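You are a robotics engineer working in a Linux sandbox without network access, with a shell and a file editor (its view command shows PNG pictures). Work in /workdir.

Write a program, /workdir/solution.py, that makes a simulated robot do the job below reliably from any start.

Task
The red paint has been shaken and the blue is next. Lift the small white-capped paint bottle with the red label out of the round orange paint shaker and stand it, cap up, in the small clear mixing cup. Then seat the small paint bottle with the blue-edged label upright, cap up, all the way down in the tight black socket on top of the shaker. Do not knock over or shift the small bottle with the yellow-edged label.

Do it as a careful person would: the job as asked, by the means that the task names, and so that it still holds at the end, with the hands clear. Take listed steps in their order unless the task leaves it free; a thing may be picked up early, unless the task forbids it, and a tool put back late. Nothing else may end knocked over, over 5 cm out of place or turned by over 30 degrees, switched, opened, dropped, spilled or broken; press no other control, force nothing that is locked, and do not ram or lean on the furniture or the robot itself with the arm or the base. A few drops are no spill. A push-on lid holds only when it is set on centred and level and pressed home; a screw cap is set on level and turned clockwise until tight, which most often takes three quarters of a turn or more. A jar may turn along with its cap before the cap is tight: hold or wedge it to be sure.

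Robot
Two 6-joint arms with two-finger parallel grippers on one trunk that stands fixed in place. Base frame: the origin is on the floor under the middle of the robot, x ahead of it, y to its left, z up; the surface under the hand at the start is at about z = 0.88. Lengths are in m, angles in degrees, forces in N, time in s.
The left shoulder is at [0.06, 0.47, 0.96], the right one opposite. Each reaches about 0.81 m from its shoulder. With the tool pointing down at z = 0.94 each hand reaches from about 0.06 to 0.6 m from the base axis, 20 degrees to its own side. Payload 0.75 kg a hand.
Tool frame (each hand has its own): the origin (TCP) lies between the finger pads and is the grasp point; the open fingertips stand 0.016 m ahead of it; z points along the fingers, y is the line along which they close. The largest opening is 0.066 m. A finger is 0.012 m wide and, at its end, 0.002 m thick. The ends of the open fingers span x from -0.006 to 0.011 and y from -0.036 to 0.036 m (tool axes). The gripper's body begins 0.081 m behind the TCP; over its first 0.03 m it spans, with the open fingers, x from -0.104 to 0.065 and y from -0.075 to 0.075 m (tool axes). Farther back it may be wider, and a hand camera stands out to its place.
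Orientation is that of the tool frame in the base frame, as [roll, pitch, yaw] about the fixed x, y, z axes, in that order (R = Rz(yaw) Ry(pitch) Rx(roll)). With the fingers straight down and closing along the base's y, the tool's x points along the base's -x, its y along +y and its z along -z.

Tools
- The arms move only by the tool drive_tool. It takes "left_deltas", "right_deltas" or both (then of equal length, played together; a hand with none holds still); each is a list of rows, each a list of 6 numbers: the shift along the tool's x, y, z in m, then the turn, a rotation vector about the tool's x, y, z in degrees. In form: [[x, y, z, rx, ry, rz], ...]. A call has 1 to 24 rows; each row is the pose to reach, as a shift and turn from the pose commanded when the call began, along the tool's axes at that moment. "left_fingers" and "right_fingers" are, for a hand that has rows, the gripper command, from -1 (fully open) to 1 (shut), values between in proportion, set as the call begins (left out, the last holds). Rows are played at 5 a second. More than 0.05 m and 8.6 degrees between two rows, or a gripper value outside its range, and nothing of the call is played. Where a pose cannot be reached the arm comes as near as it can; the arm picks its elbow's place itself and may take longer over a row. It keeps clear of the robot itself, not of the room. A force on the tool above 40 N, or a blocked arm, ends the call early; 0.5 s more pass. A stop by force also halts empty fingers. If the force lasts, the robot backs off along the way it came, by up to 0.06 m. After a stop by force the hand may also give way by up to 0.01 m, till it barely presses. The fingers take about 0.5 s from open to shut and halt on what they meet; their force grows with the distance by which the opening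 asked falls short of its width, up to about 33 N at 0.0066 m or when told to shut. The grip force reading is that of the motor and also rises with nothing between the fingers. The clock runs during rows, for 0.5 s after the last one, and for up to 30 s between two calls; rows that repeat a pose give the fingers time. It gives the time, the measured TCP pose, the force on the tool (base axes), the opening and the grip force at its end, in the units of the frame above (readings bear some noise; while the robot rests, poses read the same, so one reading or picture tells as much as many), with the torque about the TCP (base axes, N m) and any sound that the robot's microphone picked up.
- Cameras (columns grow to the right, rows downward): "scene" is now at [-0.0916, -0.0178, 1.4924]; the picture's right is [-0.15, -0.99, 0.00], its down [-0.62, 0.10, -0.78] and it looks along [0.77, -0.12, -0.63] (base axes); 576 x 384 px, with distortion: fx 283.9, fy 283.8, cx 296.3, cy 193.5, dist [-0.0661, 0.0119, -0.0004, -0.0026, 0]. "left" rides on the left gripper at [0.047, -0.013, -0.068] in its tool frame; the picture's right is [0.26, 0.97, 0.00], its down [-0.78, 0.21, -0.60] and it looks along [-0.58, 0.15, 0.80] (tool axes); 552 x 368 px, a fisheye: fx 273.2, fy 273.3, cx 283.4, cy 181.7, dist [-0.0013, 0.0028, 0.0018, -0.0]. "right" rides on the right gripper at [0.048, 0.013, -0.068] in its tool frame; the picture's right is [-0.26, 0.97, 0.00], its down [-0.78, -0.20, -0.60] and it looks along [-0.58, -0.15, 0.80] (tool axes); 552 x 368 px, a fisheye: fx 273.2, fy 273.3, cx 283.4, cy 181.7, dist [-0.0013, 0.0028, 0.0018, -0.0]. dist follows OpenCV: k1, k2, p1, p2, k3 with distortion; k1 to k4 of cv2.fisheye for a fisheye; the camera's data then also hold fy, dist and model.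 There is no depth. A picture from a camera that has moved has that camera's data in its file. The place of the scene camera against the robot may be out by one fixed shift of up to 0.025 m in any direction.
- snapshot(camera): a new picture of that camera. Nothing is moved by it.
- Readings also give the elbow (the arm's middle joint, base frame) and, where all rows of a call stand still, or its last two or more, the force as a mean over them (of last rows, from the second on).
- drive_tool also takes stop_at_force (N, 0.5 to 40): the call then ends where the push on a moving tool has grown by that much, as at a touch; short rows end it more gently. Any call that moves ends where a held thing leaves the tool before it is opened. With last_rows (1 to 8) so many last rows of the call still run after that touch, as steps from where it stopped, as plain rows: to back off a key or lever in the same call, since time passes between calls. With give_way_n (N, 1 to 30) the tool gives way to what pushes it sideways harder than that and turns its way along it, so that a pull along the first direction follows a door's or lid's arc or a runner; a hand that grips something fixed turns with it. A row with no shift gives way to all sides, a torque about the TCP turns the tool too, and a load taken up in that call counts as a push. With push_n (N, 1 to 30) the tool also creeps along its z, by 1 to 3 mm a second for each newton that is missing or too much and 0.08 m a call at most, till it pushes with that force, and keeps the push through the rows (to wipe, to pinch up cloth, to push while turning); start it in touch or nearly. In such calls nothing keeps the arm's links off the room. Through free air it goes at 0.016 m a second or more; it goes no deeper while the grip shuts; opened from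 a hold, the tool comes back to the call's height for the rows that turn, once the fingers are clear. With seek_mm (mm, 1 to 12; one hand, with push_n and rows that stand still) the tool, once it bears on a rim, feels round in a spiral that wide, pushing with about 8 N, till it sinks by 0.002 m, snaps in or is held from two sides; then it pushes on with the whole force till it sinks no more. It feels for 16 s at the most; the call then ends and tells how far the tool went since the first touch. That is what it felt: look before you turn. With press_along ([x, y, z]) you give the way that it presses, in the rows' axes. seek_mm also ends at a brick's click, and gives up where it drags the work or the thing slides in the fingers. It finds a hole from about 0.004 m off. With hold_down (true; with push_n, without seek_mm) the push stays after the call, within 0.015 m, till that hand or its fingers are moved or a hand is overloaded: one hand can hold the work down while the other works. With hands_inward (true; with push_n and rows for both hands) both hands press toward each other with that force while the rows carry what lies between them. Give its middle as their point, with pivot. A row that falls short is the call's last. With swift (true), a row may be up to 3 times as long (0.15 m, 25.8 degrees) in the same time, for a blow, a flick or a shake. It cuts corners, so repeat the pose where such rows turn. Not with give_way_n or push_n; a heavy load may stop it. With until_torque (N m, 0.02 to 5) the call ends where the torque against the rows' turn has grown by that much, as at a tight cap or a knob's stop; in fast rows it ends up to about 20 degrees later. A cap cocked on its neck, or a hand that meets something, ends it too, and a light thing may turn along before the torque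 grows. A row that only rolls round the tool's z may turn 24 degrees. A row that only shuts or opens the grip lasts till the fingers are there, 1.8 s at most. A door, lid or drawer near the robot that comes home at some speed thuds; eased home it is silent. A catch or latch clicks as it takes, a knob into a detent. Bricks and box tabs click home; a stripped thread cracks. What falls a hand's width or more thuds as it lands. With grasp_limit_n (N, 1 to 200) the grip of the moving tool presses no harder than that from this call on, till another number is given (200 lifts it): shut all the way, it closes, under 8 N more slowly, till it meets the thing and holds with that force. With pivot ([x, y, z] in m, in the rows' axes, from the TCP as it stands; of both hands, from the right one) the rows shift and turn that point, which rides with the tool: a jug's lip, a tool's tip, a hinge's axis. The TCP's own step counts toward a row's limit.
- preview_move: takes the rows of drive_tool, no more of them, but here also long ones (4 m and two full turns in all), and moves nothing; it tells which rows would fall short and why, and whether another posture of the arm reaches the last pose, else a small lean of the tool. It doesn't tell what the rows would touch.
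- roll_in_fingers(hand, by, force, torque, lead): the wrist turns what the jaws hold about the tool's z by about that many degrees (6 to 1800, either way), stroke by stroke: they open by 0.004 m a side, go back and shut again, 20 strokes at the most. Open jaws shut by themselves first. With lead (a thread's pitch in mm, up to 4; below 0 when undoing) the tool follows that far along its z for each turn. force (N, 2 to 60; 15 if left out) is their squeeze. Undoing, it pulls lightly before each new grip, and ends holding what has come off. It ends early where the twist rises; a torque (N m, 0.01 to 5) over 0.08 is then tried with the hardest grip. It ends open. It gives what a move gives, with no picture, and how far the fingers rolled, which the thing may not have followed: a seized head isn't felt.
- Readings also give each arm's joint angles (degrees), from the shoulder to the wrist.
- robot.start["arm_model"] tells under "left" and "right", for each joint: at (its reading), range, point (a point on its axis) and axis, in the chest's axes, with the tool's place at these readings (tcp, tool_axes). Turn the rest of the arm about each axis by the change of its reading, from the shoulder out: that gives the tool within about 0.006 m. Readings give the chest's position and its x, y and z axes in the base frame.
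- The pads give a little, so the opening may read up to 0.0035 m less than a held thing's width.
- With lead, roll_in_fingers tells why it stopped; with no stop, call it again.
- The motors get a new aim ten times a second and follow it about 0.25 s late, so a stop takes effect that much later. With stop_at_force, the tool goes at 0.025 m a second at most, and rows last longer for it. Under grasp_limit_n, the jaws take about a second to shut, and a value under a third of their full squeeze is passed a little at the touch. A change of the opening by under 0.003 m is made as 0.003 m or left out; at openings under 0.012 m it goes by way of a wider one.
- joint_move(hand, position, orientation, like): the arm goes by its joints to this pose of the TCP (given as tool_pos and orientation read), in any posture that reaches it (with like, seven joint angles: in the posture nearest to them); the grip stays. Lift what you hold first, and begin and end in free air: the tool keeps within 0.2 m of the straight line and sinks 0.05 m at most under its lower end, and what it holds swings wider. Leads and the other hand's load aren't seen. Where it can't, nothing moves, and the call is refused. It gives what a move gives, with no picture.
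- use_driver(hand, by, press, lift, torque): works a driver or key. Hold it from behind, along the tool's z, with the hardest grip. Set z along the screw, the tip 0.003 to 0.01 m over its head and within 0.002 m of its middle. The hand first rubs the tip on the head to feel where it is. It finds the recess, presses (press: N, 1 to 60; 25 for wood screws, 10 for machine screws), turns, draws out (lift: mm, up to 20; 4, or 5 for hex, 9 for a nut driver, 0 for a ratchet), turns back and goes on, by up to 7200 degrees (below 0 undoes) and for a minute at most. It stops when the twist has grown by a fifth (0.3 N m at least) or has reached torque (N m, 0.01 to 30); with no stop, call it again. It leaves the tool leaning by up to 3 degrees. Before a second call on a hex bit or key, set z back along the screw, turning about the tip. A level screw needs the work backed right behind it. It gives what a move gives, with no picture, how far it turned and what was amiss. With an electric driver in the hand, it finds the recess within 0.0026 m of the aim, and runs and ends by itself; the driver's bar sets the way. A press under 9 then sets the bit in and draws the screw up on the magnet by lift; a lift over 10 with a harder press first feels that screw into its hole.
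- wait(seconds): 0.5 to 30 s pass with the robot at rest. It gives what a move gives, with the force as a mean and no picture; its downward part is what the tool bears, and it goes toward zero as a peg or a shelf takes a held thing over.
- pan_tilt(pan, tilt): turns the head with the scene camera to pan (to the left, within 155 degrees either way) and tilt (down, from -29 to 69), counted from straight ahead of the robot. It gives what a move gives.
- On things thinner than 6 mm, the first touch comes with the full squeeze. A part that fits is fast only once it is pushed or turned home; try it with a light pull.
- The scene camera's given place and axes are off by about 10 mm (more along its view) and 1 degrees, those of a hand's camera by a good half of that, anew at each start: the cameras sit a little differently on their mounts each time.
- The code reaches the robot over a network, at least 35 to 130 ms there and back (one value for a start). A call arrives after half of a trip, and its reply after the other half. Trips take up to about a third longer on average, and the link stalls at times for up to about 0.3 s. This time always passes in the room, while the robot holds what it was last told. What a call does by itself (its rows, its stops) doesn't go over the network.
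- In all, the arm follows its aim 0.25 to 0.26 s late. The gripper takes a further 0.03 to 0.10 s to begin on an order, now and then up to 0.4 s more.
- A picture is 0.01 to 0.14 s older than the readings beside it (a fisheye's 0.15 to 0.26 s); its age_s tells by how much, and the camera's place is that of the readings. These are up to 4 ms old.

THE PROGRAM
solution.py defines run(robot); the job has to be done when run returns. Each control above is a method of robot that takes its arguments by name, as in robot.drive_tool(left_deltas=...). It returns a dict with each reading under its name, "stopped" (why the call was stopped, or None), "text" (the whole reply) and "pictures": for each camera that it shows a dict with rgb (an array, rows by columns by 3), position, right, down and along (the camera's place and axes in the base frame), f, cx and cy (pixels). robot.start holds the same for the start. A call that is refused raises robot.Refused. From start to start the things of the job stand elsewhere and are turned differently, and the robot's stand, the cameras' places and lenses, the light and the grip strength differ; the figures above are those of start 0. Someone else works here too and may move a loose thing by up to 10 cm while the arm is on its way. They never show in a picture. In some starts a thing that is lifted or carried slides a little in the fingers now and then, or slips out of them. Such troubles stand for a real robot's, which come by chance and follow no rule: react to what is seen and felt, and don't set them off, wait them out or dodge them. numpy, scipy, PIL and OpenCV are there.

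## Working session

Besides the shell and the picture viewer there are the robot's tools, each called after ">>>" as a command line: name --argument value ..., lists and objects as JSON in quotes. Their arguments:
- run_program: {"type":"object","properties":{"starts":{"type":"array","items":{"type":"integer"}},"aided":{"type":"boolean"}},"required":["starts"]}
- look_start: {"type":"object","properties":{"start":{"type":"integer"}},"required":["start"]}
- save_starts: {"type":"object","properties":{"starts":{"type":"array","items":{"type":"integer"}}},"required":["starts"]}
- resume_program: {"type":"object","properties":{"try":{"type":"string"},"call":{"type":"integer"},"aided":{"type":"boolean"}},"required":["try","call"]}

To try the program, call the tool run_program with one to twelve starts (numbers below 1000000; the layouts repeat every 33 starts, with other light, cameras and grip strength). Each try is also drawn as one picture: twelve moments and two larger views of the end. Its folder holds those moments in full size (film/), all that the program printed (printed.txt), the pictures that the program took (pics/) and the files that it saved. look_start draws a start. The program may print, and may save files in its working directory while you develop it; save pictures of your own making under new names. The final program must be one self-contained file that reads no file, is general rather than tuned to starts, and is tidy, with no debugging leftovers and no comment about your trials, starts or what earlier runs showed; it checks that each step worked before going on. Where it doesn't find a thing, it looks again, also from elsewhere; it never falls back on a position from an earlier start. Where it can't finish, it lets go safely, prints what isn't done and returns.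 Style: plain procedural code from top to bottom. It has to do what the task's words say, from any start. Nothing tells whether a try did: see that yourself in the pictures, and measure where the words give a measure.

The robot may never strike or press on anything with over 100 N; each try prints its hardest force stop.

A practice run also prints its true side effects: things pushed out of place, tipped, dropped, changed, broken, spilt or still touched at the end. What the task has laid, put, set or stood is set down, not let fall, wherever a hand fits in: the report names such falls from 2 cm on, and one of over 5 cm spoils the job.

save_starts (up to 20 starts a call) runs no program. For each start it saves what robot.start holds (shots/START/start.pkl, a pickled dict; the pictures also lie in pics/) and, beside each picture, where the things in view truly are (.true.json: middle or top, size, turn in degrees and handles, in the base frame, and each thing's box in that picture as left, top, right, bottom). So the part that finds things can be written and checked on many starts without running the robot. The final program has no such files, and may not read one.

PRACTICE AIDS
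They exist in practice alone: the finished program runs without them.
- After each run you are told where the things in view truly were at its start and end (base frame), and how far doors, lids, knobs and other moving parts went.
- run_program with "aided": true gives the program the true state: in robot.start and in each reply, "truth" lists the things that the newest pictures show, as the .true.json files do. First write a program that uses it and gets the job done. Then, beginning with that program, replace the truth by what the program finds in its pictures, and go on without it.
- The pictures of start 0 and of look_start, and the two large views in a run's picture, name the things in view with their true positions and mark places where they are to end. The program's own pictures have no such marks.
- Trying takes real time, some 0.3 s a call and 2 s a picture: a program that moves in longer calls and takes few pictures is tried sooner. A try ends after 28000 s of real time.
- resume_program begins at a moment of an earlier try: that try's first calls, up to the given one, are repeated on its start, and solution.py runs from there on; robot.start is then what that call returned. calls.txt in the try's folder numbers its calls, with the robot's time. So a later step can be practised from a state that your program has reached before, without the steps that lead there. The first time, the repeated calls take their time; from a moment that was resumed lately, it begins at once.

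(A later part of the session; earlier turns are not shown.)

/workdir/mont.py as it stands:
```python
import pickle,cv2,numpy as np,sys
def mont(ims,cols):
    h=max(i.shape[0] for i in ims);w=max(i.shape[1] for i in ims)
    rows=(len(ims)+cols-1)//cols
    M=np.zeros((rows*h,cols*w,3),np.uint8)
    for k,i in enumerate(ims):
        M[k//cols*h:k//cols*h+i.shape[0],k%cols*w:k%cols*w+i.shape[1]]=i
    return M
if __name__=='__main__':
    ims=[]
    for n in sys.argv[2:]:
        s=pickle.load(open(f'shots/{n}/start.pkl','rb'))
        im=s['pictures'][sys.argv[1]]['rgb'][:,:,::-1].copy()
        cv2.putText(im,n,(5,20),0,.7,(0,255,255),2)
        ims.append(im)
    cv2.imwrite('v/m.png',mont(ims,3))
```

```bash
cd /workdir && cat src/e_plan.py src/f_task.py src/z_debug.py
```

```text
# ---------------------------------------------------------------- planning

GRIP_HEIGHT = 0.068         # where the fingers take the cap, above the bottle's foot
GRIP_POINT = np.array([0.002, 0.0, 0.0])        # the middle of the pads, in the tool frame
APPROACH_GAP = 0.042
WRIST_REACH = 0.597
# Balls (x, y, z, radius) round a finger, with y counted outward from its pad, and round the hand.
FINGER_BALLS = np.array([(2, 2, 12, 5), (1, 5, 0, 9), (0, 9, -18, 15), (0, 14, -40, 22), (0, 16, -65, 26)]) / 1000
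HAND_BALLS = np.array([(0, 50, -100, 32), (0, -50, -100, 32), (0, 0, -110, 40), (45, 0, -85, 26),
                       (-50, 0, -98, 30), (-82, 0, -98, 26), (0, 0, -150, 50), (0, 0, -200, 50)]) / 1000


def clearance(p, R, gap, solids, held=None):
    """How near the hand, and the bottle that it holds, come to the bench and the solids."""
    finger = FINGER_BALLS + [0, gap / 2, 0, 0]
    balls = [finger, finger * [1, -1, 1, 1], HAND_BALLS]
    if held is not None:
        balls += [np.r_[held.foot + z * held.axis, 0.014][None] for z in (0.01, 0.025, 0.04)]
    balls = np.vstack(balls)
    centres, radii = balls[:, :3] @ R.T + p, balls[:, 3]
    least = (centres[:, 2] - radii).min() - BENCH
    for shape, foot, axis in solids:
        levels = np.linspace(0, shape.profile[-1, 0], 25)
        height = (centres - foot) @ axis
        aside = np.linalg.norm(centres - foot - height[:, None] * axis, axis=1)
        apart = np.hypot(np.maximum(aside[:, None] - np.interp(levels, *shape.profile.T), 0), height[:, None] - levels)
        least = min(least, (apart.min(1) - radii).min())
    return least


def reachable(arm, p, R):
    """Whether the arm gets to a pose with its elbow and wrist bent the usual way."""
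    wrist = p - 0.2 * R[:, 2] - arm.shoulder
    span, level = np.linalg.norm(wrist), np.hypot(wrist[0], wrist[1])
    if span > WRIST_REACH or level < 0.12:
        return False
    slope = np.arctan2(wrist[2], level) - np.arccos(span / 0.606)
    forearm = np.r_[wrist[:2] / level * np.cos(slope), np.sin(slope)]
    downward = np.r_[wrist[:2] / level * np.sin(slope), -np.cos(slope)]
    return R[:, 2] @ downward > 0.15 and R[:, 2] @ forearm > -0.4


def travel(w, arm, p, R, ignore=()):
    """Goes to a pose by the shortest way that keeps clear, if need be raised or drawn back."""
    start, solids = tool_pose(w, arm), solids_but(w, *ignore)

    def room(poses):
        return min(clearance(*pose, arm.gap, solids, arm.held) for pose in poses)

    wanted = min(0.025, room([start, (p, R)]) - 0.002)
    ways = []
    for back in (0, 0.04, 0.08, 0.13):
        for rise in (0, 0.03, 0.06, 0.10):
            shift = np.array([-back, 0, rise])
            first, second = (start[0] + shift, start[1]), (p + shift, R)
            ways += [[first], [second], [first, second]] if back or rise else [[]]
    ways = [[start] + way + [(p, R)] for way in ways]
    ways.sort(key=lambda way: sum(np.linalg.norm(a[0] - b[0]) for a, b in zip(way, way[1:])))
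    best, most = None, min(0.004, wanted)
    for way in ways:
        poses = [pose for a, b in zip(way, way[1:]) for pose in between(a, b, 0.025)]
        if all(reachable(arm, *pose) for pose in poses[3:-1]) and room(poses) >= most:
            best, most = poses, room(poses)
            if most >= wanted:
                break
    if best is None:
        raise Trouble('no free way for the %s arm' % arm.hand)
    note('travel', arm.hand, p.round(3), 'room %.3f' % most, len(best))  # DEBUG
    go(w, arm, best)


def go(w, arm, poses, touching=False):
    """Follows poses and makes sure that nothing was hit and that a held bottle is still there."""
    stopped = follow(w, arm, poses, touching)
    if arm.held is not None and arm.gap < 0.008:
        raise Trouble('the bottle slipped out of the fingers')
    if stopped:
        raise Trouble('the arm was stopped: %s' % stopped)


def go_straight(w, arm, p, R, step=0.02, touching=False):
    go(w, arm, between(tool_pose(w, arm), (p, R), step), touching)


def hand_pose(grip, foot, heading, axis=UP):
    """The tool's pose that puts a bottle held with this grip on a foot, along an axis."""
    R = tool_rotation(heading, np.arcsin(-grip.axis[2]))
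    for a, b in ((R @ grip.axis, UP), (UP, axis)):
        R = turn(unit(np.cross(a, b)) * angle_between(a, b)) @ R
    return foot - R @ grip.foot, R


def grip_at(pitch):
    """The usual grip on a cap, with the tool pitched down by so much against the bottle."""
    axis = UP @ tool_rotation(0, pitch)
    return SimpleNamespace(foot=GRIP_POINT - GRIP_HEIGHT * axis, axis=axis)


def best_heading(w, arm, grip, foot, rise, ignore, axis=UP):
    """The cheapest heading to take or leave a bottle at a foot and lift it by rise: (cost, heading)."""
    solids, best = solids_but(w, *ignore), (np.inf, None)
    for swing in np.radians([0, -10, 10, -20, 20, -30, 30, -45, 45, -60, 60]):
        heading = heading_to(arm, foot) + swing
        p, R = hand_pose(grip, foot, heading, axis)
        places = [p, p + rise * UP, p - 0.035 * R[:, 2], p - 0.07 * R[:, 2]]
        if all(reachable(arm, place, R) for place in places):
            room = min(clearance(place, R, APPROACH_GAP, solids) for place in places)
            cost = 6 * max(0, 1 - room / 0.028) ** 2 + (swing / 0.7) ** 2
            if room > 0.005 and cost < best[0]:
                best = cost, heading
    return best


def plan_transfer(w, arm, name, goal, goal_rise, ignore):
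    """The grip and the heading with which an arm best takes a bottle that is to go to goal, or None."""
    thing, best = w.things[name], (np.inf, None)
    for pitch in np.radians(np.arange(70, 29, -2.5)):
        grip = grip_at(pitch)
        there = best_heading(w, arm, grip, goal, goal_rise, (name,) + ignore)[0]
        if there < best[0]:
            here, heading = best_heading(w, arm, grip, place_of(w, name), 0.025, (name,), thing.axis)
            cost = here + there + ((pitch - np.radians(62)) / 0.3) ** 2
            if cost < best[0]:
                best = cost, (grip, heading)
    say('plan', arm.hand, name, 'cost %.1f' % best[0], best[1] and (np.degrees(np.arcsin(-best[1][0].axis[2])).round(), np.degrees(best[1][1] - heading_to(arm, place_of(w, name))).round()))  # DEBUG
    return best[1]


def viewpoint(w, arm, point, distance, swing=0.0, pitch=70):
    """A free pose from which the hand's camera has a point in the open part of its picture, or None."""
    solids = solids_but(w)
    for more in (0, 0.03, 0.06, 0.10, 0.15):
        for steepness in range(pitch, 34, -7):
            R = tool_rotation(heading_to(arm, point) + swing, np.radians(steepness))
            p = point + R @ [0.012, 0, -distance - more]
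            if reachable(arm, p, R) and clearance(p, R, OPEN, solids) > 0.03:
                return p, R
    return None


def park(w, arm):
    """Draws an empty hand back to its own side, pointing down."""
    side = np.sign(arm.shoulder[1])
    p, R = tool_pose(w, arm)
    if side * p[1] > 0.36 and side * p[1] < 0.5 and p[2] > 1.1:
        return
    R = tool_rotation(0, np.pi / 2)
    if side * p[1] < 0.36:
        travel(w, arm, np.array([0.24, side * max(side * p[1], 0.12), 1.16]), R)
    travel(w, arm, np.array([0.22, side * 0.41, 1.17]), R)


# ---------------------------------------------------------------- finding things

WORK_AREA = np.array([0.45, 0.0, BENCH])


def survey(w):
    """Finds the shaker with the head's camera, then the things round it with the right hand's."""
    arm = w.arms['right']
    for pan, tilt in ((0, 42), (-20, 48), (20, 48), (0, 30)):
        view = scene_view(w, pan, tilt)
        shakers = [foot for score, foot, _ in search(view, SHAKER, WORK_AREA, 0.45, count=1) if score > 0.5]
        if shakers:
            break
        park(w, arm)
    else:
        raise Trouble('the shaker is nowhere to be seen')
    put(w, 'shaker', SHAKER, shakers[0], 0.03)
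    put(w, 'red', BOTTLE, np.r_[shakers[0][:2], SEAT], 0.03)
    for i, (score, foot, _) in enumerate(search(view, CAN, shakers[0], 0.35, solids=solids_but(w), count=4)):
        seen = fit(view, CAN, foot, UP, solids_but(w)) if score > 0.45 else None
        note('can', score, foot, seen and seen.quality)  # DEBUG
        if seen and seen.quality > 0.5 and all(flat_distance(foot, s[1]) > 0.06 for s in solids_but(w)):
            put(w, 'can %d' % i, CAN, foot, 0.03)
    for score, foot, _ in search(view, CUP, shakers[0], 0.4, solids=solids_but(w), count=1):
        put(w, 'cup', CUP, foot, 0.03)
    middle = shakers[0] + [-0.04, 0, 0.04]
    for distance, swing, pitch in ((0.22, 0.0, 84), (0.18, -0.45, 70), (0.2, 0.35, 63), (0.26, 0, 70)):
        pose = viewpoint(w, arm, middle, distance, swing, pitch)
        if pose is not None:
            travel(w, arm, *pose)
            view, found = look(w, arm)
            if 'shaker' in found:
                name_bottles(w, view, place_of(w, 'shaker'), 0.25)
                w.surveyed += 1
                if w.surveyed >= 2:
                    return
    if not w.surveyed:
        raise Trouble('the hand camera does not show the shaker')


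def name_bottles(w, view, centre, radius):
    """Enters the bottles that stand on the bench in a hand's picture and weren't known."""
    solids = [s for s in solids_but(w) if s[0] is not CUP]
    for score, foot, axis in search(view, BOTTLE, np.r_[centre[:2], BENCH], radius, solids=solids, count=5):
        seen = fit(view, BOTTLE, foot, axis, solids) if score > 0.4 else None
        name = label_colour(view, seen.foot, seen.axis, solids) if seen and seen.quality > 0.65 else None
        note('name', round(score, 2), foot.round(3), seen and round(seen.quality, 2), name)  # DEBUG
        if name and not is_known(w, name):
            put(w, name, BOTTLE, foot, 0.03, named=True)
            w.things[name].known = absorb(w, view, name, seen)


def is_known(w, name):
    return name in w.things and w.things[name].known


def inspect(w, arm, point, name=None, swing=0.0, distance=0.15):
    """Looks at a place with an empty hand's camera; gives the view and the things found."""
    pose = viewpoint(w, arm, np.r_[point[:2], point[2] + 0.035], distance, swing)
    if pose is None:
        return None, []
    travel(w, arm, *pose)
    return look(w, arm, name)


def find(w, arm, name):
    """Makes sure where a bottle or the cup is: at its last place, else wherever the head sees one."""
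    shape = CUP if name == 'cup' else BOTTLE
    if is_known(w, name):
        for swing in (0.0, -0.5):
            if name in inspect(w, arm, place_of(w, name), name, swing)[1]:
                return
        w.things[name].known = False
    for pan, tilt in ((0, 45), (-22, 52), (22, 52)):
        park(w, arm)
        view = scene_view(w, pan, tilt)
        for score, foot, _ in search(view, shape, place_of(w, 'shaker'), 0.45, solids=solids_but(w), count=4):
            if score > 0.5 and all(flat_distance(foot, s[1]) > 0.025 for s in solids_but(w)):
                put(w, name, shape, foot, 0.015)
                if name in inspect(w, arm, foot, name)[1]:
                    return
                w.things[name].known = False
    raise Trouble('the %s is nowhere to be seen' % title(name))


def title(name):
    return name if name in ('cup', 'shaker') else name + ' bottle'


# ---------------------------------------------------------------- handling a bottle

def check_grip(w, arm, view):
    """Measures how the held bottle sits in the fingers, as it may have slid or swung."""
    p, R = tool_pose(w, arm)
    held, best = arm.held, None
    solids = [s for s in solids_but(w) if s[0] is SHAKER and held.foot @ R[2] + p[2] < SEAT + 0.007]
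    tries = [(0, 0)] + [(slide, swing) for swing in (0, -0.12, 0.12, -0.26, 0.26) for slide in (-0.004, 0.004, -0.009)]
    for slide, swing in tries:
        swung = turn([0, swing, 0])
        foot, axis = swung @ (held.foot + slide * held.axis), swung @ held.axis
        seen = fit(view, BOTTLE, p + R @ foot, R @ axis, solids, (0.004, 0.06), (8, 6, 4, 3, 2, 2))
        if seen and (best is None or seen.quality > best.quality + 0.02):
            best = seen
        if best and best.quality > 0.85:
            break
    if best is None or best.quality < 0.55:
        say('grip not seen', best and best.quality)  # DEBUG
        return False
    say('held', ((best.foot - p) @ R * 1e3).round(1), 'd', (((best.foot - p) @ R - held.foot) * 1e3).round(1), np.degrees(np.arcsin([-(best.axis @ R)[2], (best.axis @ R)[1]])).round(1), 'q %.2f' % best.quality, 'world', best.foot.round(4), np.degrees(best.axis[:2]).round(1), debug_tilt(best.foot))  # DEBUG
    held.foot, held.axis = (best.foot - p) @ R, best.axis @ R
    return True


def pick(w, arm, name, grip, heading):
    """Takes a bottle by its cap, looking at it on the way, and lifts it a little."""
    thing, planned = w.things[name], place_of(w, name)

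    def goal(short=0.0):
        p, R = hand_pose(grip, place_of(w, name), heading, thing.axis)
        return p - short * R[:, 2], R

    for short in (0.07, 0.035, 0.0):
        if short == 0.07:
            travel(w, arm, *goal(short))
            set_fingers(w, arm, APPROACH_GAP)
        else:
            go_straight(w, arm, *goal(short), 0.012)
        found = look(w, arm, name)[1]
        if name not in found and short or flat_distance(place_of(w, name), planned) > 0.015:
            raise Trouble('the %s is not where it was' % title(name))
    miss = settle(w, arm, *goal())
    p, R = tool_pose(w, arm)
    set_fingers(w, arm, 0.024)
    set_fingers(w, arm, 0.0)
    say('pick', name, 'miss', (miss * 1e3).round(1), 'gap', arm.gap, 'shifted', ((tool_pose(w, arm)[0] - p) * 1e3).round(1))  # DEBUG
    if not 0.011 < arm.gap < 0.021:
        raise Trouble('the fingers missed the cap of the %s' % title(name))
    arm.held = SimpleNamespace(name=name, foot=(place_of(w, name) - p) @ R, axis=thing.axis @ R)
    thing.known = False
    p, R = tool_pose(w, arm)
    go_straight(w, arm, p + 0.024 * UP, R, 0.006, touching=True)
    if not check_grip(w, arm, look(w, arm)[0]):
        raise Trouble('the %s does not show in the fingers' % title(name))


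def held_foot(w, arm):
    return held_solids(w, arm)[0][1]


def bring_over(w, arm, target, floor, rise):
    """Carries the held bottle to just over the cup or the shaker, looking at it on the way."""
    for _ in range(4):
        planned = place_of(w, target)
        heading = best_heading(w, arm, arm.held, np.r_[planned[:2], floor], rise, (target,))[1]
        if heading is None:
            raise Trouble('the %s is out of reach' % target)

        def over(shift=np.zeros(3)):
            return hand_pose(arm.held, np.r_[place_of(w, target)[:2], floor + rise] + shift, heading)

        travel(w, arm, *over(lookout(w, arm, over, target)))
        view, found = look(w, arm, target)
        check_grip(w, arm, view)
        if target not in found:
            spot_from_head(w, target)
        if target not in found or flat_distance(place_of(w, target), planned) > 0.015:
            continue
        travel(w, arm, *over(), ignore=(target,))
        for _ in range(2):
            view, found = look(w, arm, target)
            check_grip(w, arm, view)
            if target not in found:
                spot_from_head(w, target)
            if flat_distance(place_of(w, target), planned) > 0.015:
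                break
            miss = settle(w, arm, *over(), arm.held.foot)
            say('over', target, 'miss', (miss * 1e3).round(1), target in found)  # DEBUG
        else:
            return heading
    raise Trouble('the %s does not show in the pictures' % target)


def lookout(w, arm, over, target):
    """A shift from over the target to a free place from which it shows beside the held bottle."""
    R = over()[1]
    ahead, aside, solids = unit(R[:, 2] * [1, 1, 0]), unit(R[:, 1] * [1, 1, 0]), solids_but(w)
    back = 0.03 + 0.16 * max(0.0, 0.85 + R[2, 2]) + (0.0 if target == 'shaker' else 0.015)
    shifts = [-(back + more) * ahead + side * aside + rise * UP
              for rise in (0.008, 0.025, 0.045) for more in (0, 0.03) for side in (0.04, -0.04)]
    free = [(min(clearance(*over(shift), arm.gap, solids, arm.held), 0.016), -i)
            for i, shift in enumerate(shifts) if reachable(arm, *over(shift))]
    if not free:
        raise Trouble('no place to look at the %s from' % target)
    return shifts[-max(free)[1]]


def spot_from_head(w, name):
    """Lets the head's camera tell whether the cup or the shaker has been moved."""
    view, thing = scene_view(w), w.things[name]
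    solids = solids_but(w, name) + [s for arm in w.arms.values() for s in held_solids(w, arm)]
    for score, foot, _ in search(view, thing.shape, place_of(w, name), 0.15, solids=solids, count=1):
        say('head', name, round(score, 2), ((foot - place_of(w, name)) * 1e3).round())  # DEBUG
        if score > 0.7 and flat_distance(foot, place_of(w, name)) > 0.02:
            put(w, name, thing.shape, foot, 0.015)


def set_down(w, arm, foot, heading, press):
    """Lowers the held bottle onto a floor till that holds it up; press: how far it may give."""
    go_straight(w, arm, *hand_pose(arm.held, foot + 0.006 * UP, heading), 0.006)
    for depth in np.arange(-0.002, press + 0.0125, 0.002):
        go_straight(w, arm, *hand_pose(arm.held, foot - depth * UP, heading), 0.006, touching=True)
        above = held_foot(w, arm)[2] - foot[2]
        say('down', round(depth, 3), ((held_foot(w, arm) - foot) * 1e3).round(1), w.robot.calls[-1][2][arm.hand + '_contact_force'], truth(w, 'paint shaker cup'))  # DEBUG
        if above + depth > 0.003 and depth > press:
            break
    return above


def let_go(w, arm, floor):
    """Opens the fingers round the standing bottle and backs away."""
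    put(w, arm.held.name, BOTTLE, np.r_[held_foot(w, arm)[:2], floor], 0.004, named=True)
    arm.held = None
    set_fingers(w, arm, 0.024)
    set_fingers(w, arm, 0.036)
    p, R = tool_pose(w, arm)
    go_straight(w, arm, p - 0.06 * R[:, 2], R, 0.012)
    set_fingers(w, arm, OPEN)


def transfer(w, name, target, floor, rise, press):
    arm = w.arms['right']
    find(w, arm, target)
    find(w, arm, name)
    plan = plan_transfer(w, arm, name, np.r_[place_of(w, target)[:2], floor], rise, (target,))
    if plan is None:
        raise Trouble('no plan')
    pick(w, arm, name, *plan)
    heading = bring_over(w, arm, target, floor, rise)
    set_down(w, arm, np.r_[place_of(w, target)[:2], floor], heading, press)
    let_go(w, arm, floor)
    look(w, arm)
    say('placed', name, truth(w, 'paint bottle'))  # DEBUG
    inspect(w, arm, place_of(w, name), name, 0.5, 0.11)


def run(robot):
    w = make_world(robot)
    w.surveyed = 0
    for arm in w.arms.values():
        robot.joint_move(hand=arm.hand, position=robot.start[arm.hand + '_tool_pos'],
                         orientation=robot.start[arm.hand + '_orientation'], like=robot.start[arm.hand + '_joint angles'])
    park(w, w.arms['left'])
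    if w.arms['right'].aim[0][1] < -0.4:
        park(w, w.arms['right'])
    survey(w)
    for job in (('red', 'cup', CUP_FLOOR, 0.058, 0.0), ('blue', 'shaker', SEAT, 0.017, 0.003)):
        for attempt in range(3):
            try:
                transfer(w, *job)
                break
            except Trouble as trouble:
                say('TROUBLE', trouble); print(trouble)
                arm = w.arms['right']
                if arm.held is not None:
                    robot.snapshot(camera='scene'); robot.snapshot(camera='right'); robot.wait(seconds=2); robot.snapshot(camera='scene')
                    return
                p, R = tool_pose(w, arm)
                set_fingers(w, arm, max(arm.gap, 0.036))
                go_straight(w, arm, p - 0.04 * R[:, 2], R)
                set_fingers(w, arm, OPEN)
import pickle, time
LOG = []
def note(*a):
    LOG.append(' '.join(str(x) for x in a))
def say(*a):
    note('##', *a)
NV = [0]
TRUTH = [None]
def truth(w, *names):
    return [(t['name'][6:], t['centre'], t.get('tilt', t.get('now'))) for t in (TRUTH[0] or []) if t['name'] in names]
def debug_view(w, view, found):
    NV[0] += 1
    im = cv2.resize(view.lens['rgb'][:, :, ::-1], None, fx=2, fy=2, interpolation=cv2.INTER_CUBIC)
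    for shape, foot, axis in solids_but(w) + (held_solids(w, view.arm) if hasattr(view, 'arm') else []):
        uv = project(view, outline(view, shape, foot, axis, 3)[0])
        for u in uv[in_sight(view, uv)]:
            cv2.circle(im, tuple((((u + .5) * 2 - .5) * 16).astype(int).tolist()), 12, (0, 255, 0), -1, cv2.LINE_AA, 4)
    cv2.putText(im, '%d %s' % (NV[0], ','.join(found)), (10, 720), 0, .9, (0, 255, 255), 2)
    cv2.imwrite('dbg_%03d.jpg' % NV[0], im)
    note('VIEW', NV[0], found, 'off', np.degrees(w.x[view.arm.offsets]).round(1) if hasattr(view, 'arm') else '')
SAVED = []
def debug_save(w, view):
    import copy
    SAVED.append(dict(pic=view.lens, hand=view.arm.hand, truth=TRUTH[0], w=copy.deepcopy(dict(x=w.x, P=w.P, arms={h: {k: v for k, v in vars(a).items() if k != 'held'} | dict(held=a.held and vars(a.held)) for h, a in w.arms.items()},
        things={n: dict(vars(t), shape=[k for k in ('BOTTLE', 'SHAKER', 'CUP', 'CAN') if globals()[k] is t.shape][0]) for n, t in w.things.items()}))))
class Spy:
    def __init__(self, robot):
        self.r = robot; self.start = robot.start; self.Refused = robot.Refused; self.calls = []
    def __getattr__(self, n):
        def f(**kw):
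            r = getattr(self.r, n)(**kw)
            self.calls.append((n, kw, r))
            if 'truth' in r: TRUTH[0] = r['truth']
            extra = [l for l in r['text'].split('\n') if not l.startswith(('time', 'left', 'right', 'chest', 'head', 'taken'))]
            if extra or r['stopped']: say('CALL', len(self.calls), n, r.get('time'), r['stopped'], [e[:200] for e in extra])
            return r
        return f
_run = run
def run(robot):
    spy = Spy(robot)
    np.set_printoptions(suppress=True, linewidth=200)
    try:
        _run(spy)
    finally:
        open('notes.txt', 'w').write('\n'.join(LOG))
        pickle.dump(SAVED, open('views.pkl', 'wb'))
        pickle.dump((robot.start, spy.calls), open('calls.pkl', 'wb'))
def debug_tilt(foot):
    b = [t for t in (TRUTH[0] or []) if t['name'] == 'paint bottle']
    if not b: return ''
    t = min(b, key=lambda t: np.linalg.norm(np.array(t['centre']) - foot - [0, 0, .037]))
    return 'TRUE %s tilt %s' % (t['centre'], t['tilt'])
```

```bash
cd /workdir && ls runs | tail; cut -c1-230 runs/006_start0/notes.txt | grep -v '^cand\|^absorb' | head -120
```

```text
003_start0
004_start0
004_start3
005_start0
006_start0
006_start3
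can 0.8326115717822851 [0.46770764 0.09106266 0.88      ] 0.8974358974358975
can 0.7982906139747583 [0.47283706 0.00386263 0.88      ] 0.9487179487179487
can 0.6344088440073264 [0.4882253  0.09619207 0.88      ] None
can 0.5944190676193316 [0.47283706 0.22955683 0.88      ] 0.5384615384615384
travel right [ 0.431 -0.177  1.138] room 0.108 7
VIEW 1 ['shaker', 'red', 'can 0', 'can 1', 'cup'] off [-0.1  0.3 -0.  -1.6 -0.5  0.2]
name 0.47 [ 0.53  -0.135  0.88 ] None None
name 0.45 [ 0.564 -0.127  0.88 ] 0.33 None
name 0.4 [0.445 0.1   0.88 ] None None
name 0.38 [0.445 0.124 0.88 ] None None
name 0.36 [0.435 0.068 0.88 ] None None
travel right [ 0.387 -0.171  1.085] room 0.085 6
VIEW 2 ['shaker', 'red', 'can 0', 'can 1'] off [-0.3  0.5 -0.1 -1.4 -0.2 -1. ]
name 0.62 [ 0.371 -0.216  0.88 ] 0.89 None
name 0.57 [ 0.371 -0.155  0.88 ] 0.92 None
name 0.54 [ 0.598 -0.157  0.88 ] None None
name 0.44 [ 0.625 -0.153  0.88 ] None None
name 0.41 [0.449 0.069 0.88 ] None None
travel right [ 0.321 -0.07   1.052] room 0.089 8
VIEW 3 ['shaker', 'red', 'can 0', 'can 1', 'can 3', 'cup'] off [-0.7  0.5 -0.2 -1.3 -0.3 -0.9]
travel right [ 0.437 -0.196  1.123] room 0.076 8
VIEW 4 ['shaker', 'red', 'can 0', 'can 1', 'cup'] off [-0.6  0.3 -0.  -1.3 -0.4 -0.9]
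## plan right red cost 0.0 (np.float64(63.0), np.float64(0.0))
travel right [ 0.463 -0.178  1.082] room 0.050 3
VIEW 5 ['red', 'can 0', 'can 1'] off [-0.7  0.3  0.  -1.3 -0.4 -1.1]
VIEW 6 ['red', 'can 0', 'can 1'] off [-0.7  0.2  0.1 -1.4 -0.5 -1.3]
VIEW 7 ['shaker', 'red', 'can 1'] off [-0.7  0.2  0.2 -1.3 -0.5 -1.3]
## pick red miss [ 0.4 -0.4  1.1] gap 0.0156 shifted [ 0.2  0.4 -1.3]
VIEW 8 ['can 1'] off [-0.7  0.2  0.2 -1.4 -0.5 -1.4]
## held [32.6 -0.4 59.4] d [-0.2  0.4 -0.1] [62.7  0.4] q 0.90 world [ 0.4864 -0.1598  0.968 ] [0.3 0.5] TRUE [0.479, -0.15, 1.006] tilt 1
travel right [ 0.3   -0.035  1.018] room 0.004 10
VIEW 9 ['shaker', 'can 1', 'cup'] off [-0.7  0.2  0.3 -1.3 -0.4 -1.3]
## grip not seen 0.46706586826347307
travel right [ 0.358 -0.019  1.01 ] room 0.052 3
VIEW 10 ['shaker', 'can 1'] off [-0.7  0.3  0.3 -1.3 -0.5 -1.3]
## grip not seen 0.45161290322580644
## head cup 0.59 [136. 113.   0.]
## over cup miss [-0.3 -0.6 -0.2] False
VIEW 11 ['shaker', 'can 1'] off [-0.7  0.2  0.2 -1.3 -0.5 -1.3]
## grip not seen 0.4931506849315068
## head cup 0.57 [136. 113.   0.]
## over cup miss [0.7 0.5 0.7] False
## down -0.002 [ 4.3  6.  17.8] [7.0, 11.5, 19.7] [('shaker cup', [0.48, -0.15, 0.952], -0.0)]
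## down 0.0 [ 4.   5.4 17.5] [4.6, 4.6, 19.1] [('shaker cup', [0.48, -0.15, 0.952], -0.0)]
## down 0.002 [ 4.7  5.9 17.4] [3.9, 6.9, 20.4] [('shaker cup', [0.48, -0.15, 0.952], -0.0)]
VIEW 12 ['shaker', 'red', 'can 0', 'can 1', 'can 3', 'cup'] off [-0.7  0.5 -0.3 -1.2 -0.3 -1.2]
## placed red [('bottle', [0.35, -0.012, 0.917], 0), ('bottle', [0.365, -0.15, 0.917], 0), ('bottle', [0.365, -0.21, 0.917], 0)]
travel right [ 0.355 -0.067  1.018] room 0.039 6
VIEW 13 ['shaker', 'red', 'can 0', 'can 1', 'cup'] off [-0.6  0.4 -0.3 -1.3 -0.3 -1. ]
travel right [ 0.437 -0.195  1.052] room 0.064 9
VIEW 14 ['shaker', 'red', 'can 1', 'cup'] off [-0.5  0.3 -0.3 -1.3 -0.3 -1.1]
travel right [ 0.24  -0.194  1.16 ] room 0.105 10
## TROUBLE no free way for the right arm
travel right [ 0.437 -0.195  1.052] room 0.091 10
VIEW 15 ['shaker', 'red', 'can 1', 'cup'] off [-0.5  0.3 -0.3 -1.3 -0.2 -1.1]
travel right [ 0.24  -0.194  1.16 ] room 0.105 10
## TROUBLE no free way for the right arm
travel right [ 0.437 -0.194  1.052] room 0.091 10
VIEW 16 ['shaker', 'red', 'can 1', 'cup'] off [-0.4  0.3 -0.3 -1.3 -0.2 -1.1]
travel right [ 0.24  -0.194  1.16 ] room 0.108 9
## TROUBLE no free way for the right arm
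```

```bash
cd /workdir && ls runs/006_start0 runs/006_start0/film; cat runs/006_start0/printed.txt | cut -c1-300 | head -40; grep '^##' runs/006_start3/notes.txt | cut -c1-260
```

```text
runs/006_start0:
calls.pkl
calls.txt
dbg_001.jpg
dbg_002.jpg
dbg_003.jpg
dbg_004.jpg
dbg_005.jpg
dbg_006.jpg
dbg_007.jpg
dbg_008.jpg
dbg_009.jpg
dbg_010.jpg
dbg_011.jpg
dbg_012.jpg
dbg_013.jpg
dbg_014.jpg
dbg_015.jpg
dbg_016.jpg
film
film.png
notes.txt
pics
printed.txt
solution.py
views.pkl

runs/006_start0/film:
00_0s.png
01_15s.png
02_29s.png
03_41s.png
04_53s.png
05_64s.png
06_65s.png
07_76s.png
08_88s.png
09_99s.png
10_114s.png
11_121s.png
no free way for the right arm
no free way for the right arm
no free way for the right arm
## plan right red cost 0.7 (np.float64(48.0), np.float64(0.0))
## pick red miss [0.3 0.  0.5] gap 0.0154 shifted [-0.4 -0.2 -0.1]
## held [47.  -0.8 50.4] d [-0.5 -0.4  0.5] [47.4  0.8] q 0.87 world [ 0.5372 -0.0452  0.9729] [0.  0.9] TRUE [0.53, -0.05, 1.01] tilt 1
## held [47.  -0.7 50.5] d [0.  0.1 0.1] [47.3  0.8] q 0.93 world [0.352  0.0932 0.9482] [0.4 0.3] TRUE [0.346, 0.089, 0.986] tilt 0
## held [47.  -0.9 50.5] d [-0.1 -0.2  0. ] [47.5  1. ] q 0.85 world [0.4235 0.113  0.9378] [-0.3  0.3] TRUE [0.417, 0.109, 0.976] tilt 0
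## head cup 0.6 [ 14. -19.   0.]
## over cup miss [-0.1  0.4  0.2] False
## held [47.  -0.9 50.5] d [ 0.  0. -0.] [47.4  1. ] q 0.92 world [0.4233 0.1124 0.9422] [0.3 0.1] TRUE [0.417, 0.108, 0.98] tilt 1
## head cup 0.56 [  9. -23.   0.]
## over cup miss [-0.2  0.2 -0.2] False
## down -0.002 [ 0.  -0.2  1. ] [2.9, 5.2, 6.2] [('shaker cup', [0.53, -0.05, 0.952], -0.0)]
## down 0.0 [ 0.2 -0.3 -1.1] [7.6, 14.2, 4.9] [('shaker cup', [0.53, -0.05, 0.952], -0.0)]
## down 0.002 [ 0.7  0.  -1. ] [7.4, 10.9, 4.9] [('shaker cup', [0.53, -0.05, 0.952], -0.0)]
## down 0.004 [ 1.4  0.5 -1.1] [3.4, 4.8, 7.6] [('shaker cup', [0.53, -0.05, 0.952], -0.0)]
## down 0.006 [ 1.9  1.5 -1.3] [1.8, 6.3, 9.1] [('shaker cup', [0.53, -0.05, 0.952], -0.0)]
## placed red [('bottle', [0.419, 0.11, 0.921], 0), ('bottle', [0.415, -0.05, 0.917], 0), ('bottle', [0.415, -0.11, 0.917], 0)]
## TROUBLE no free way for the right arm
## TROUBLE no free way for the right arm
## TROUBLE no free way for the right arm
```

```bash
cd /workdir && cat dv.py && python3 dv.py runs/006_start0 0,0,1104,736,50 3 1 2 8 9 10 11 12 13 14 && sed -n 1,200p runs/006_start0/notes.txt | cut -c1-160 | sed -n '/VIEW 8/,/VIEW 11/p'
```

```text
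import sys,cv2
from mont import mont
run=sys.argv[1]; box=[int(x) for x in sys.argv[2].split(',')]; cols=int(sys.argv[3]); ims=[]
for n in sys.argv[4:]:
    im=cv2.imread(f'runs/{run}/dbg_{int(n):03d}.jpg')[box[1]:box[3],box[0]:box[2]]
    if len(box)>4: im=cv2.resize(im,None,fx=box[4]/100,fy=box[4]/100,interpolation=cv2.INTER_AREA)
    im=im.copy(); cv2.putText(im,n,(4,18),0,.6,(0,255,255),2); ims.append(im)
cv2.imwrite('v/m.png',mont(ims,cols))[ WARN:0@0.013] global loadsave.cpp:275 findDecoder imread_('runs/runs/006_start0/dbg_001.jpg'): can't open/read file: check file path/integrity
Traceback (most recent call last):
  File "/workdir/dv.py", line 5, in <module>
    im=cv2.imread(f'runs/{run}/dbg_{int(n):03d}.jpg')[box[1]:box[3],box[0]:box[2]]
       ~~~~~~~~~~~~~~~~~~~~~~~~~~~~~~~~~~~~~~~~~~~~~~^^^^^^^^^^^^^^^^^^^^^^^^^^^^^
TypeError: 'NoneType' object is not subscriptable
```

View /workdir/v/m.png

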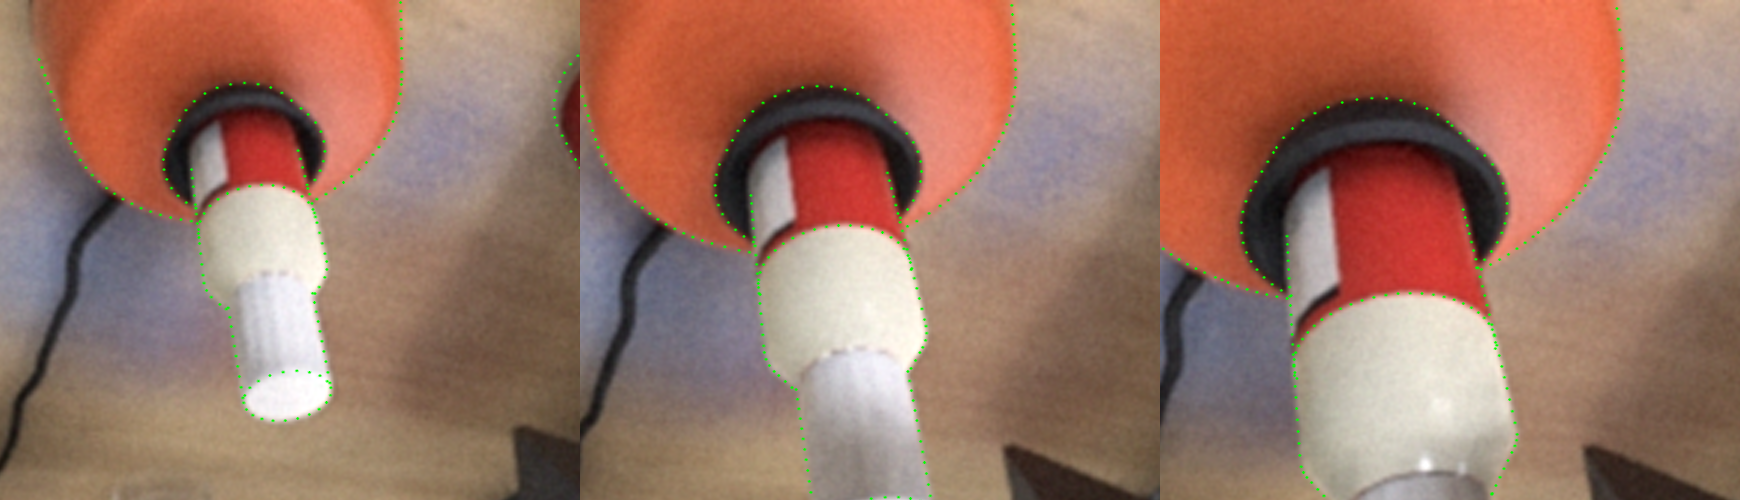

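```bash
cd /workdir && python3 dv.py 006_start0 0,0,1104,736,55 3 1 2 8 9 10 11 12 13 14 && cut -c1-160 runs/006_start0/notes.txt | sed -n '/VIEW 8/,/VIEW 11/p'
```

```text
VIEW 8 ['can 1'] off [-0.7  0.2  0.2 -1.4 -0.5 -1.4]
## held [32.6 -0.4 59.4] d [-0.2  0.4 -0.1] [62.7  0.4] q 0.90 world [ 0.4864 -0.1598  0.968 ] [0.3 0.5] TRUE [0.479, -0.15, 1.006] tilt 1
travel right [ 0.3   -0.035  1.018] room 0.004 10
cand shaker 0.0 score 0.76 [ 0.49  -0.159  0.88 ] 0.87 False
absorb shaker chi 1.0 q 0.87 seen 0.69 d 0.29 [1.9 1.1 0.4 0.2 0.2]
cand can 0 0.0 score 0.20 [0.457 0.073 0.88 ] None None
cand can 0 0.0 score 0.16 [0.475 0.088 0.88 ] None None
cand can 1 0.0 score 0.80 [ 0.469 -0.002  0.88 ] 0.89 False
absorb can 1 chi 6.4 q 0.89 seen 0.57 d 0.26 [-2.7 -3.   8.9  0.1 -1.3]
cand cup 0.0 score 0.84 [ 0.355 -0.02   0.88 ] 0.96 False
absorb cup chi 0.7 q 0.96 seen 0.59 d 0.19 [ 0.2  0.1 -0.9 -0.3  0.2]
VIEW 9 ['shaker', 'can 1', 'cup'] off [-0.7  0.2  0.3 -1.3 -0.4 -1.3]
## grip not seen 0.46706586826347307
travel right [ 0.358 -0.019  1.01 ] room 0.052 3
cand shaker 0.0 score 0.89 [ 0.488 -0.16   0.88 ] 0.93 False
absorb shaker chi 0.3 q 0.93 seen 0.53 d 0.24 [ 0.8 -0.3 -0.6  0.   0.3]
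cand can 0 0.0 score 0.06 [0.456 0.078 0.88 ] None None
cand can 0 0.0 score 0.04 [0.477 0.072 0.88 ] None None
cand can 0 0.0 score 0.03 [0.473 0.092 0.88 ] None None
cand can 1 0.0 score 0.75 [ 0.465 -0.003  0.88 ] 0.75 False
absorb can 1 chi 6.4 q 0.75 seen 0.69 d 0.21 [-2.4 -2.8  8.3 -0.2 -0.6]
cand can 3 0.0 score 0.08 [0.425 0.232 0.88 ] None None
cand can 3 0.0 score 0.05 [0.427 0.255 0.88 ] None None
cand cup 0.13 score 0.45 [0.402 0.026 0.88 ] 0.52 False
cand cup 0.13 score 0.40 [ 0.402 -0.008  0.88 ] 0.53 False
cand cup 0.13 score 0.29 [0.434 0.002 0.88 ] None None
VIEW 10 ['shaker', 'can 1'] off [-0.7  0.3  0.3 -1.3 -0.5 -1.3]
## grip not seen 0.45161290322580644
## head cup 0.59 [136. 113.   0.]
## over cup miss [-0.3 -0.6 -0.2] False
cand shaker 0.0 score 0.87 [ 0.486 -0.16   0.88 ] 0.93 False
absorb shaker chi 0.7 q 0.93 seen 0.52 d 0.24 [ 0.6 -0.3 -1.1 -0.1  0.3]
cand can 0 0.0 score 0.04 [0.477 0.072 0.88 ] None None
cand can 0 0.0 score 0.01 [0.475 0.093 0.88 ] None None
cand can 1 0.0 score 0.72 [ 0.454 -0.007  0.88 ] 0.61 False
absorb can 1 chi 4.3 q 0.61 seen 0.76 d 0.22 [-2.4 -2.6 -5.  -0.1 -0.9]
cand can 3 0.0 score 0.06 [0.425 0.227 0.88 ] None None
cand can 3 0.0 score 0.05 [0.423 0.253 0.88 ] None None
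cand cup 0.13 score 0.45 [0.402 0.025 0.88 ] 0.46 False
cand cup 0.13 score 0.39 [ 0.402 -0.007  0.88 ] 0.53 False
cand cup 0.13 score 0.32 [0.438 0.003 0.88 ] 0.34 False
VIEW 11 ['shaker', 'can 1'] off [-0.7  0.2  0.2 -1.3 -0.5 -1.3]
```

View /workdir/v/m.png

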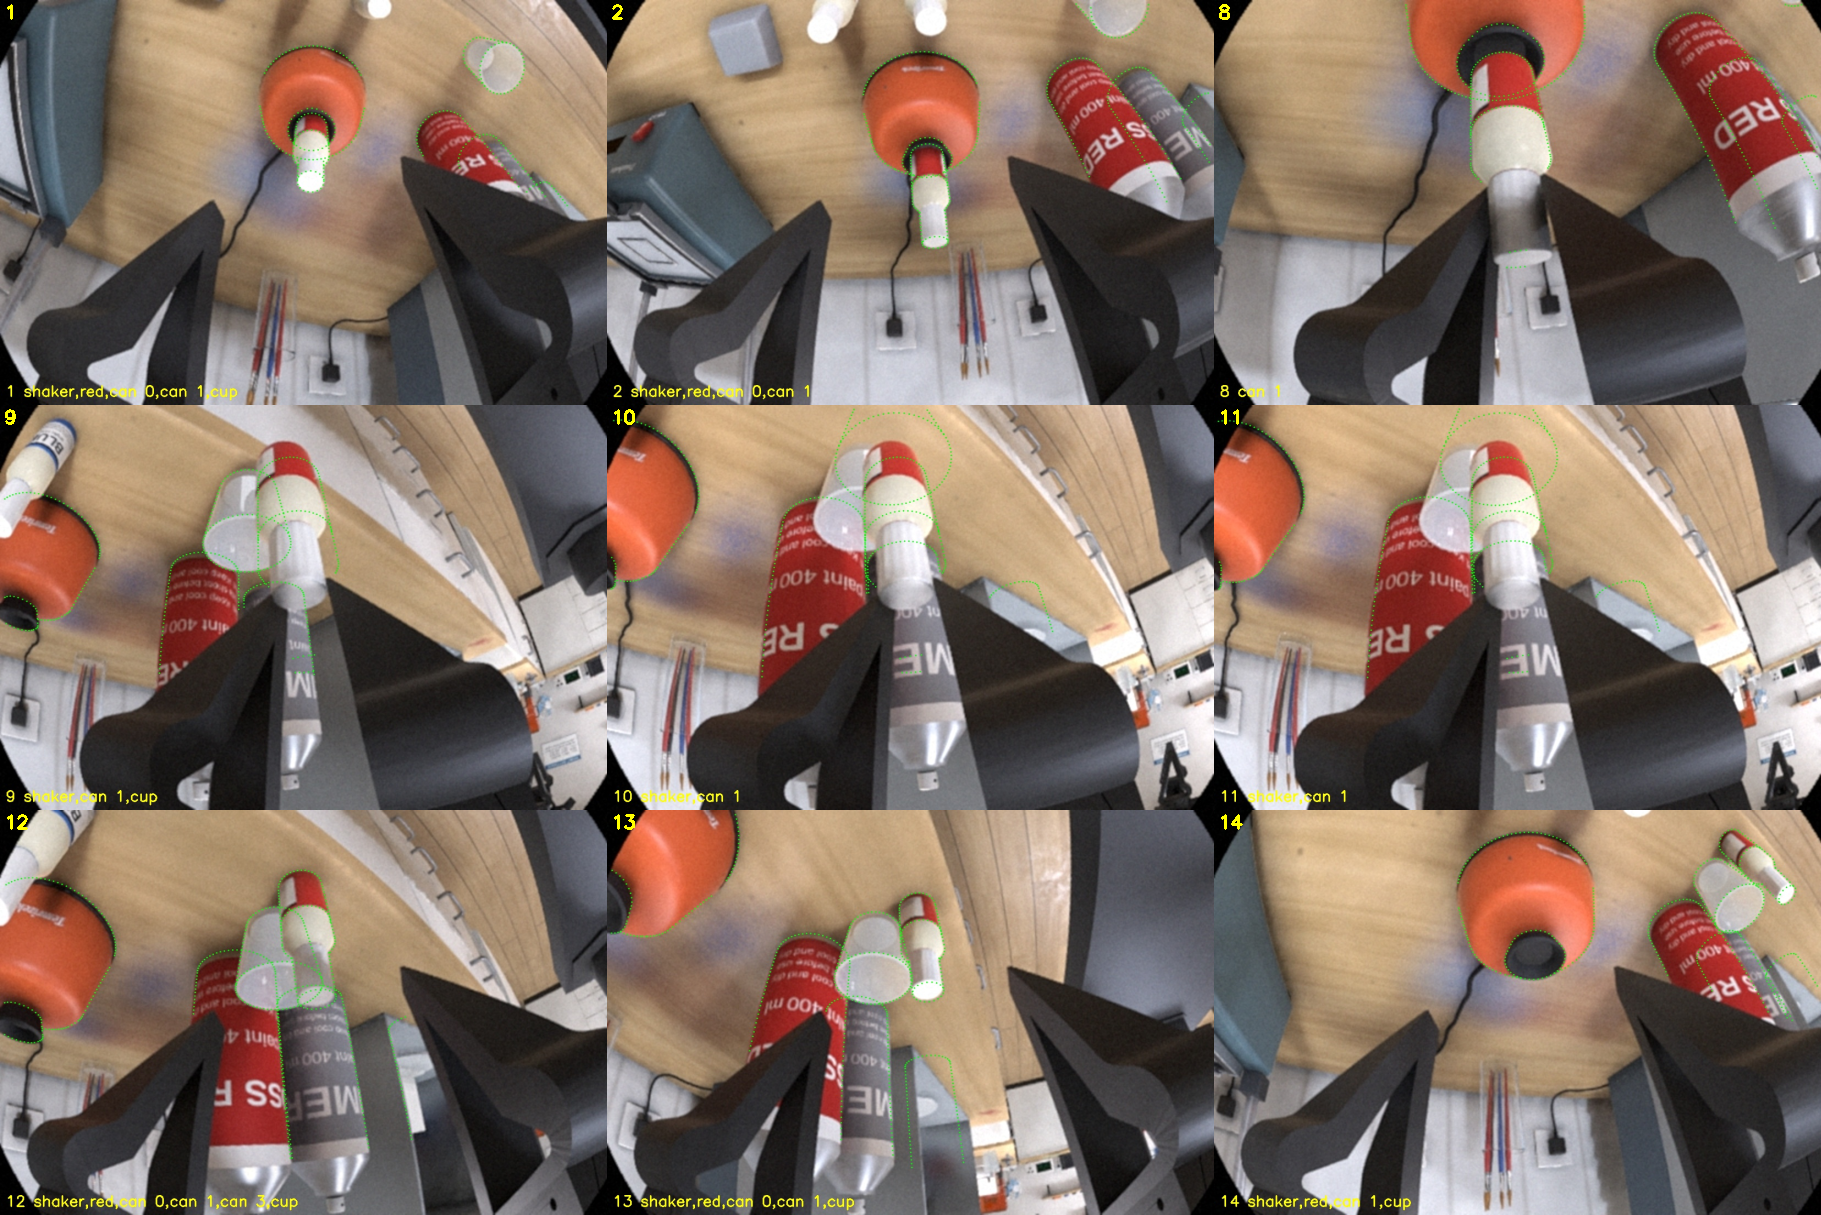

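```bash
cd /workdir && cat > calls.py <<'E'
import sys,pickle,numpy as np
st,calls=pickle.load(open(f'runs/{sys.argv[1]}/calls.pkl','rb'))
a,b=int(sys.argv[2]),int(sys.argv[3]); h=sys.argv[4] if len(sys.argv)>4 else 'right'
for i,(n,kw,r) in enumerate(calls,1):
    if a<=i<=b:
        rows=kw.get(h+'_deltas')
        o={k:v for k,v in kw.items() if 'deltas' not in k}
        tr=[(t['centre'],t.get('tilt')) for t in r.get('truth',[]) if t['name'] in('paint bottle','mixing cup')] if n=='snapshot' else ''
        print(i,n,len(rows) if rows else '',o,r.get('time'),r.get(h+'_tool_pos'),r.get(h+'_finger_gap'),r.get(h+'_finger_force'),r.get(h+'_contact_force'),r['stopped'] or '',tr)
E
python3 calls.py 006_start0 28 62 | cut -c1-260
```

```text
28 drive_tool 2 {} 38.3 [0.4816, -0.1522, 1.0201] 0.042 0.1 [4.1, 2.0, -1.3]  
29 drive_tool 2 {} 39.3 [0.4814, -0.1505, 1.021] 0.042 0.1 [1.0, 1.2, -1.4]  
30 drive_tool 2 {'right_fingers': 0.2727272727272727} 40.3 [0.4814, -0.1501, 1.0199] 0.024 0.1 [7.5, 5.4, 5.1]  
31 drive_tool 2 {'right_fingers': 1.0} 41.2 [0.4816, -0.1501, 1.0197] 0.0156 32.5 [3.9, 3.6, 4.1]  
32 drive_tool 6 {} 43.0 [0.4815, -0.1506, 1.0397] 0.0156 33.3 [-3.2, -2.9, -7.7]  
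33 drive_tool 2 {} 44.0 [0.481, -0.1505, 1.0381] 0.0156 32.9 [7.5, 6.5, 5.7]  
34 snapshot  {'camera': 'right'} None None None None None  [([0.479, -0.15, 1.006], 1), ([0.365, -0.15, 0.917], 0), ([0.365, -0.21, 0.917], 0), ([0.346, -0.013, 0.905], 0)]
35 drive_tool 11 {} 47.3 [0.2912, -0.0314, 1.0143] 0.0156 32.7 [-2.6, -5.7, -1.6]  
36 drive_tool 2 {} 48.2 [0.2906, -0.0311, 1.0145] 0.0156 33.1 [-2.6, -2.6, 0.1]  
37 snapshot  {'camera': 'right'} None None None None None  [([0.289, -0.031, 0.959], 4), ([0.365, -0.15, 0.917], 0), ([0.365, -0.21, 0.917], 0), ([0.346, -0.013, 0.905], 0)]
38 drive_tool 4 {} 52.0 [0.3479, -0.0138, 1.0139] 0.0156 32.4 [-9.9, -15.2, -5.7]  
39 drive_tool 2 {} 53.1 [0.3486, -0.0129, 1.0142] 0.0156 33.0 [1.4, 0.1, 2.2]  
40 snapshot  {'camera': 'right'} None None None None None  [([0.348, -0.012, 0.959], 6), ([0.365, -0.15, 0.917], 0), ([0.365, -0.21, 0.917], 0), ([0.387, -0.001, 0.905], 0)]
41 pan_tilt  {'pan': 0.0, 'tilt': 42.0} 56.2 [0.3485, -0.0129, 1.014] 0.0156 33.1 [0.8, 0.6, 1.1]  
42 wait  {'seconds': 0.5} 57.3 [0.3485, -0.0129, 1.0139] 0.0156 32.6 [0.3, 0.1, 0.8]  
43 snapshot  {'camera': 'scene'} None None None None None  [([0.348, -0.012, 0.959], 6), ([0.365, -0.15, 0.917], 0), ([0.365, -0.21, 0.917], 0), ([0.387, -0.001, 0.905], 0)]
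44 drive_tool 2 {} 58.5 [0.3484, -0.0129, 1.0137] 0.0156 32.7 [5.1, 8.3, 2.4]  
45 drive_tool 2 {} 59.5 [0.3483, -0.0125, 1.0126] 0.0156 32.8 [6.2, 7.3, 4.3]  
46 snapshot  {'camera': 'right'} None None None None None  [([0.348, -0.011, 0.958], 6), ([0.365, -0.15, 0.917], 0), ([0.365, -0.21, 0.917], 0), ([0.387, -0.001, 0.905], 0)]
47 pan_tilt  {'pan': 0.0, 'tilt': 42.0} 63.6 [0.3484, -0.0126, 1.012] 0.0156 33.3 [3.8, 4.7, 2.7]  
48 wait  {'seconds': 0.5} 64.7 [0.3483, -0.0126, 1.0118] 0.0156 32.7 [3.5, 4.2, 2.1]  
49 snapshot  {'camera': 'scene'} None None None None None  [([0.348, -0.012, 0.957], 6), ([0.365, -0.15, 0.917], 0), ([0.365, -0.21, 0.917], 0), ([0.387, -0.001, 0.905], 0)]
50 drive_tool 2 {} 65.9 [0.3483, -0.0126, 1.0118] 0.0156 32.7 [-1.7, -3.6, -2.7]  
51 drive_tool 2 {} 66.9 [0.3475, -0.0137, 1.0112] 0.0156 33.1 [-3.9, -6.7, -4.5]  
52 drive_tool 2 {} 67.9 [0.3474, -0.0138, 1.0112] 0.0156 32.9 [-4.8, -6.2, -4.6]  
53 drive_tool 2 {} 68.8 [0.3473, -0.0135, 1.0132] 0.0156 32.8 [-7.3, -10.2, -6.1]  
54 drive_tool 2 {} 69.8 [0.348, -0.0129, 1.0138] 0.0156 33.8 [-3.1, -2.7, 3.0]  
55 drive_tool 2 {} 70.8 [0.3478, -0.014, 1.012] 0.0156 33.1 [2.3, 6.4, 4.5]  
56 drive_tool 10 {} 73.4 [0.3511, -0.0098, 0.9726] 0.0156 33.1 [5.8, 9.3, 15.1]  
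57 drive_tool 4 {} 74.8 [0.3515, -0.0102, 0.9725] 0.0156 32.5 [7.0, 11.5, 19.7]  
58 drive_tool 5 {} 76.4 [0.3513, -0.0108, 0.9722] 0.0156 32.8 [4.6, 4.6, 19.1]  
59 drive_tool 5 {} 78.1 [0.3516, -0.0106, 0.972] 0.0156 33.1 [3.9, 6.9, 20.4]  
60 drive_tool 2 {'right_fingers': 0.2727272727272727} 79.0 [0.3504, -0.013, 0.9569] 0.0236 0.2 [7.5, 9.5, -2.2]  
61 drive_tool 2 {'right_fingers': -0.09090909090909083} 80.0 [0.3494, -0.0137, 0.9545] 0.0357 0.0 [5.0, 6.4, 3.6]  
62 drive_tool 7 {} 82.0 [0.3322, -0.0408, 0.9951] 0.0357 0.1 [6.4, 8.6, -2.4]  
```

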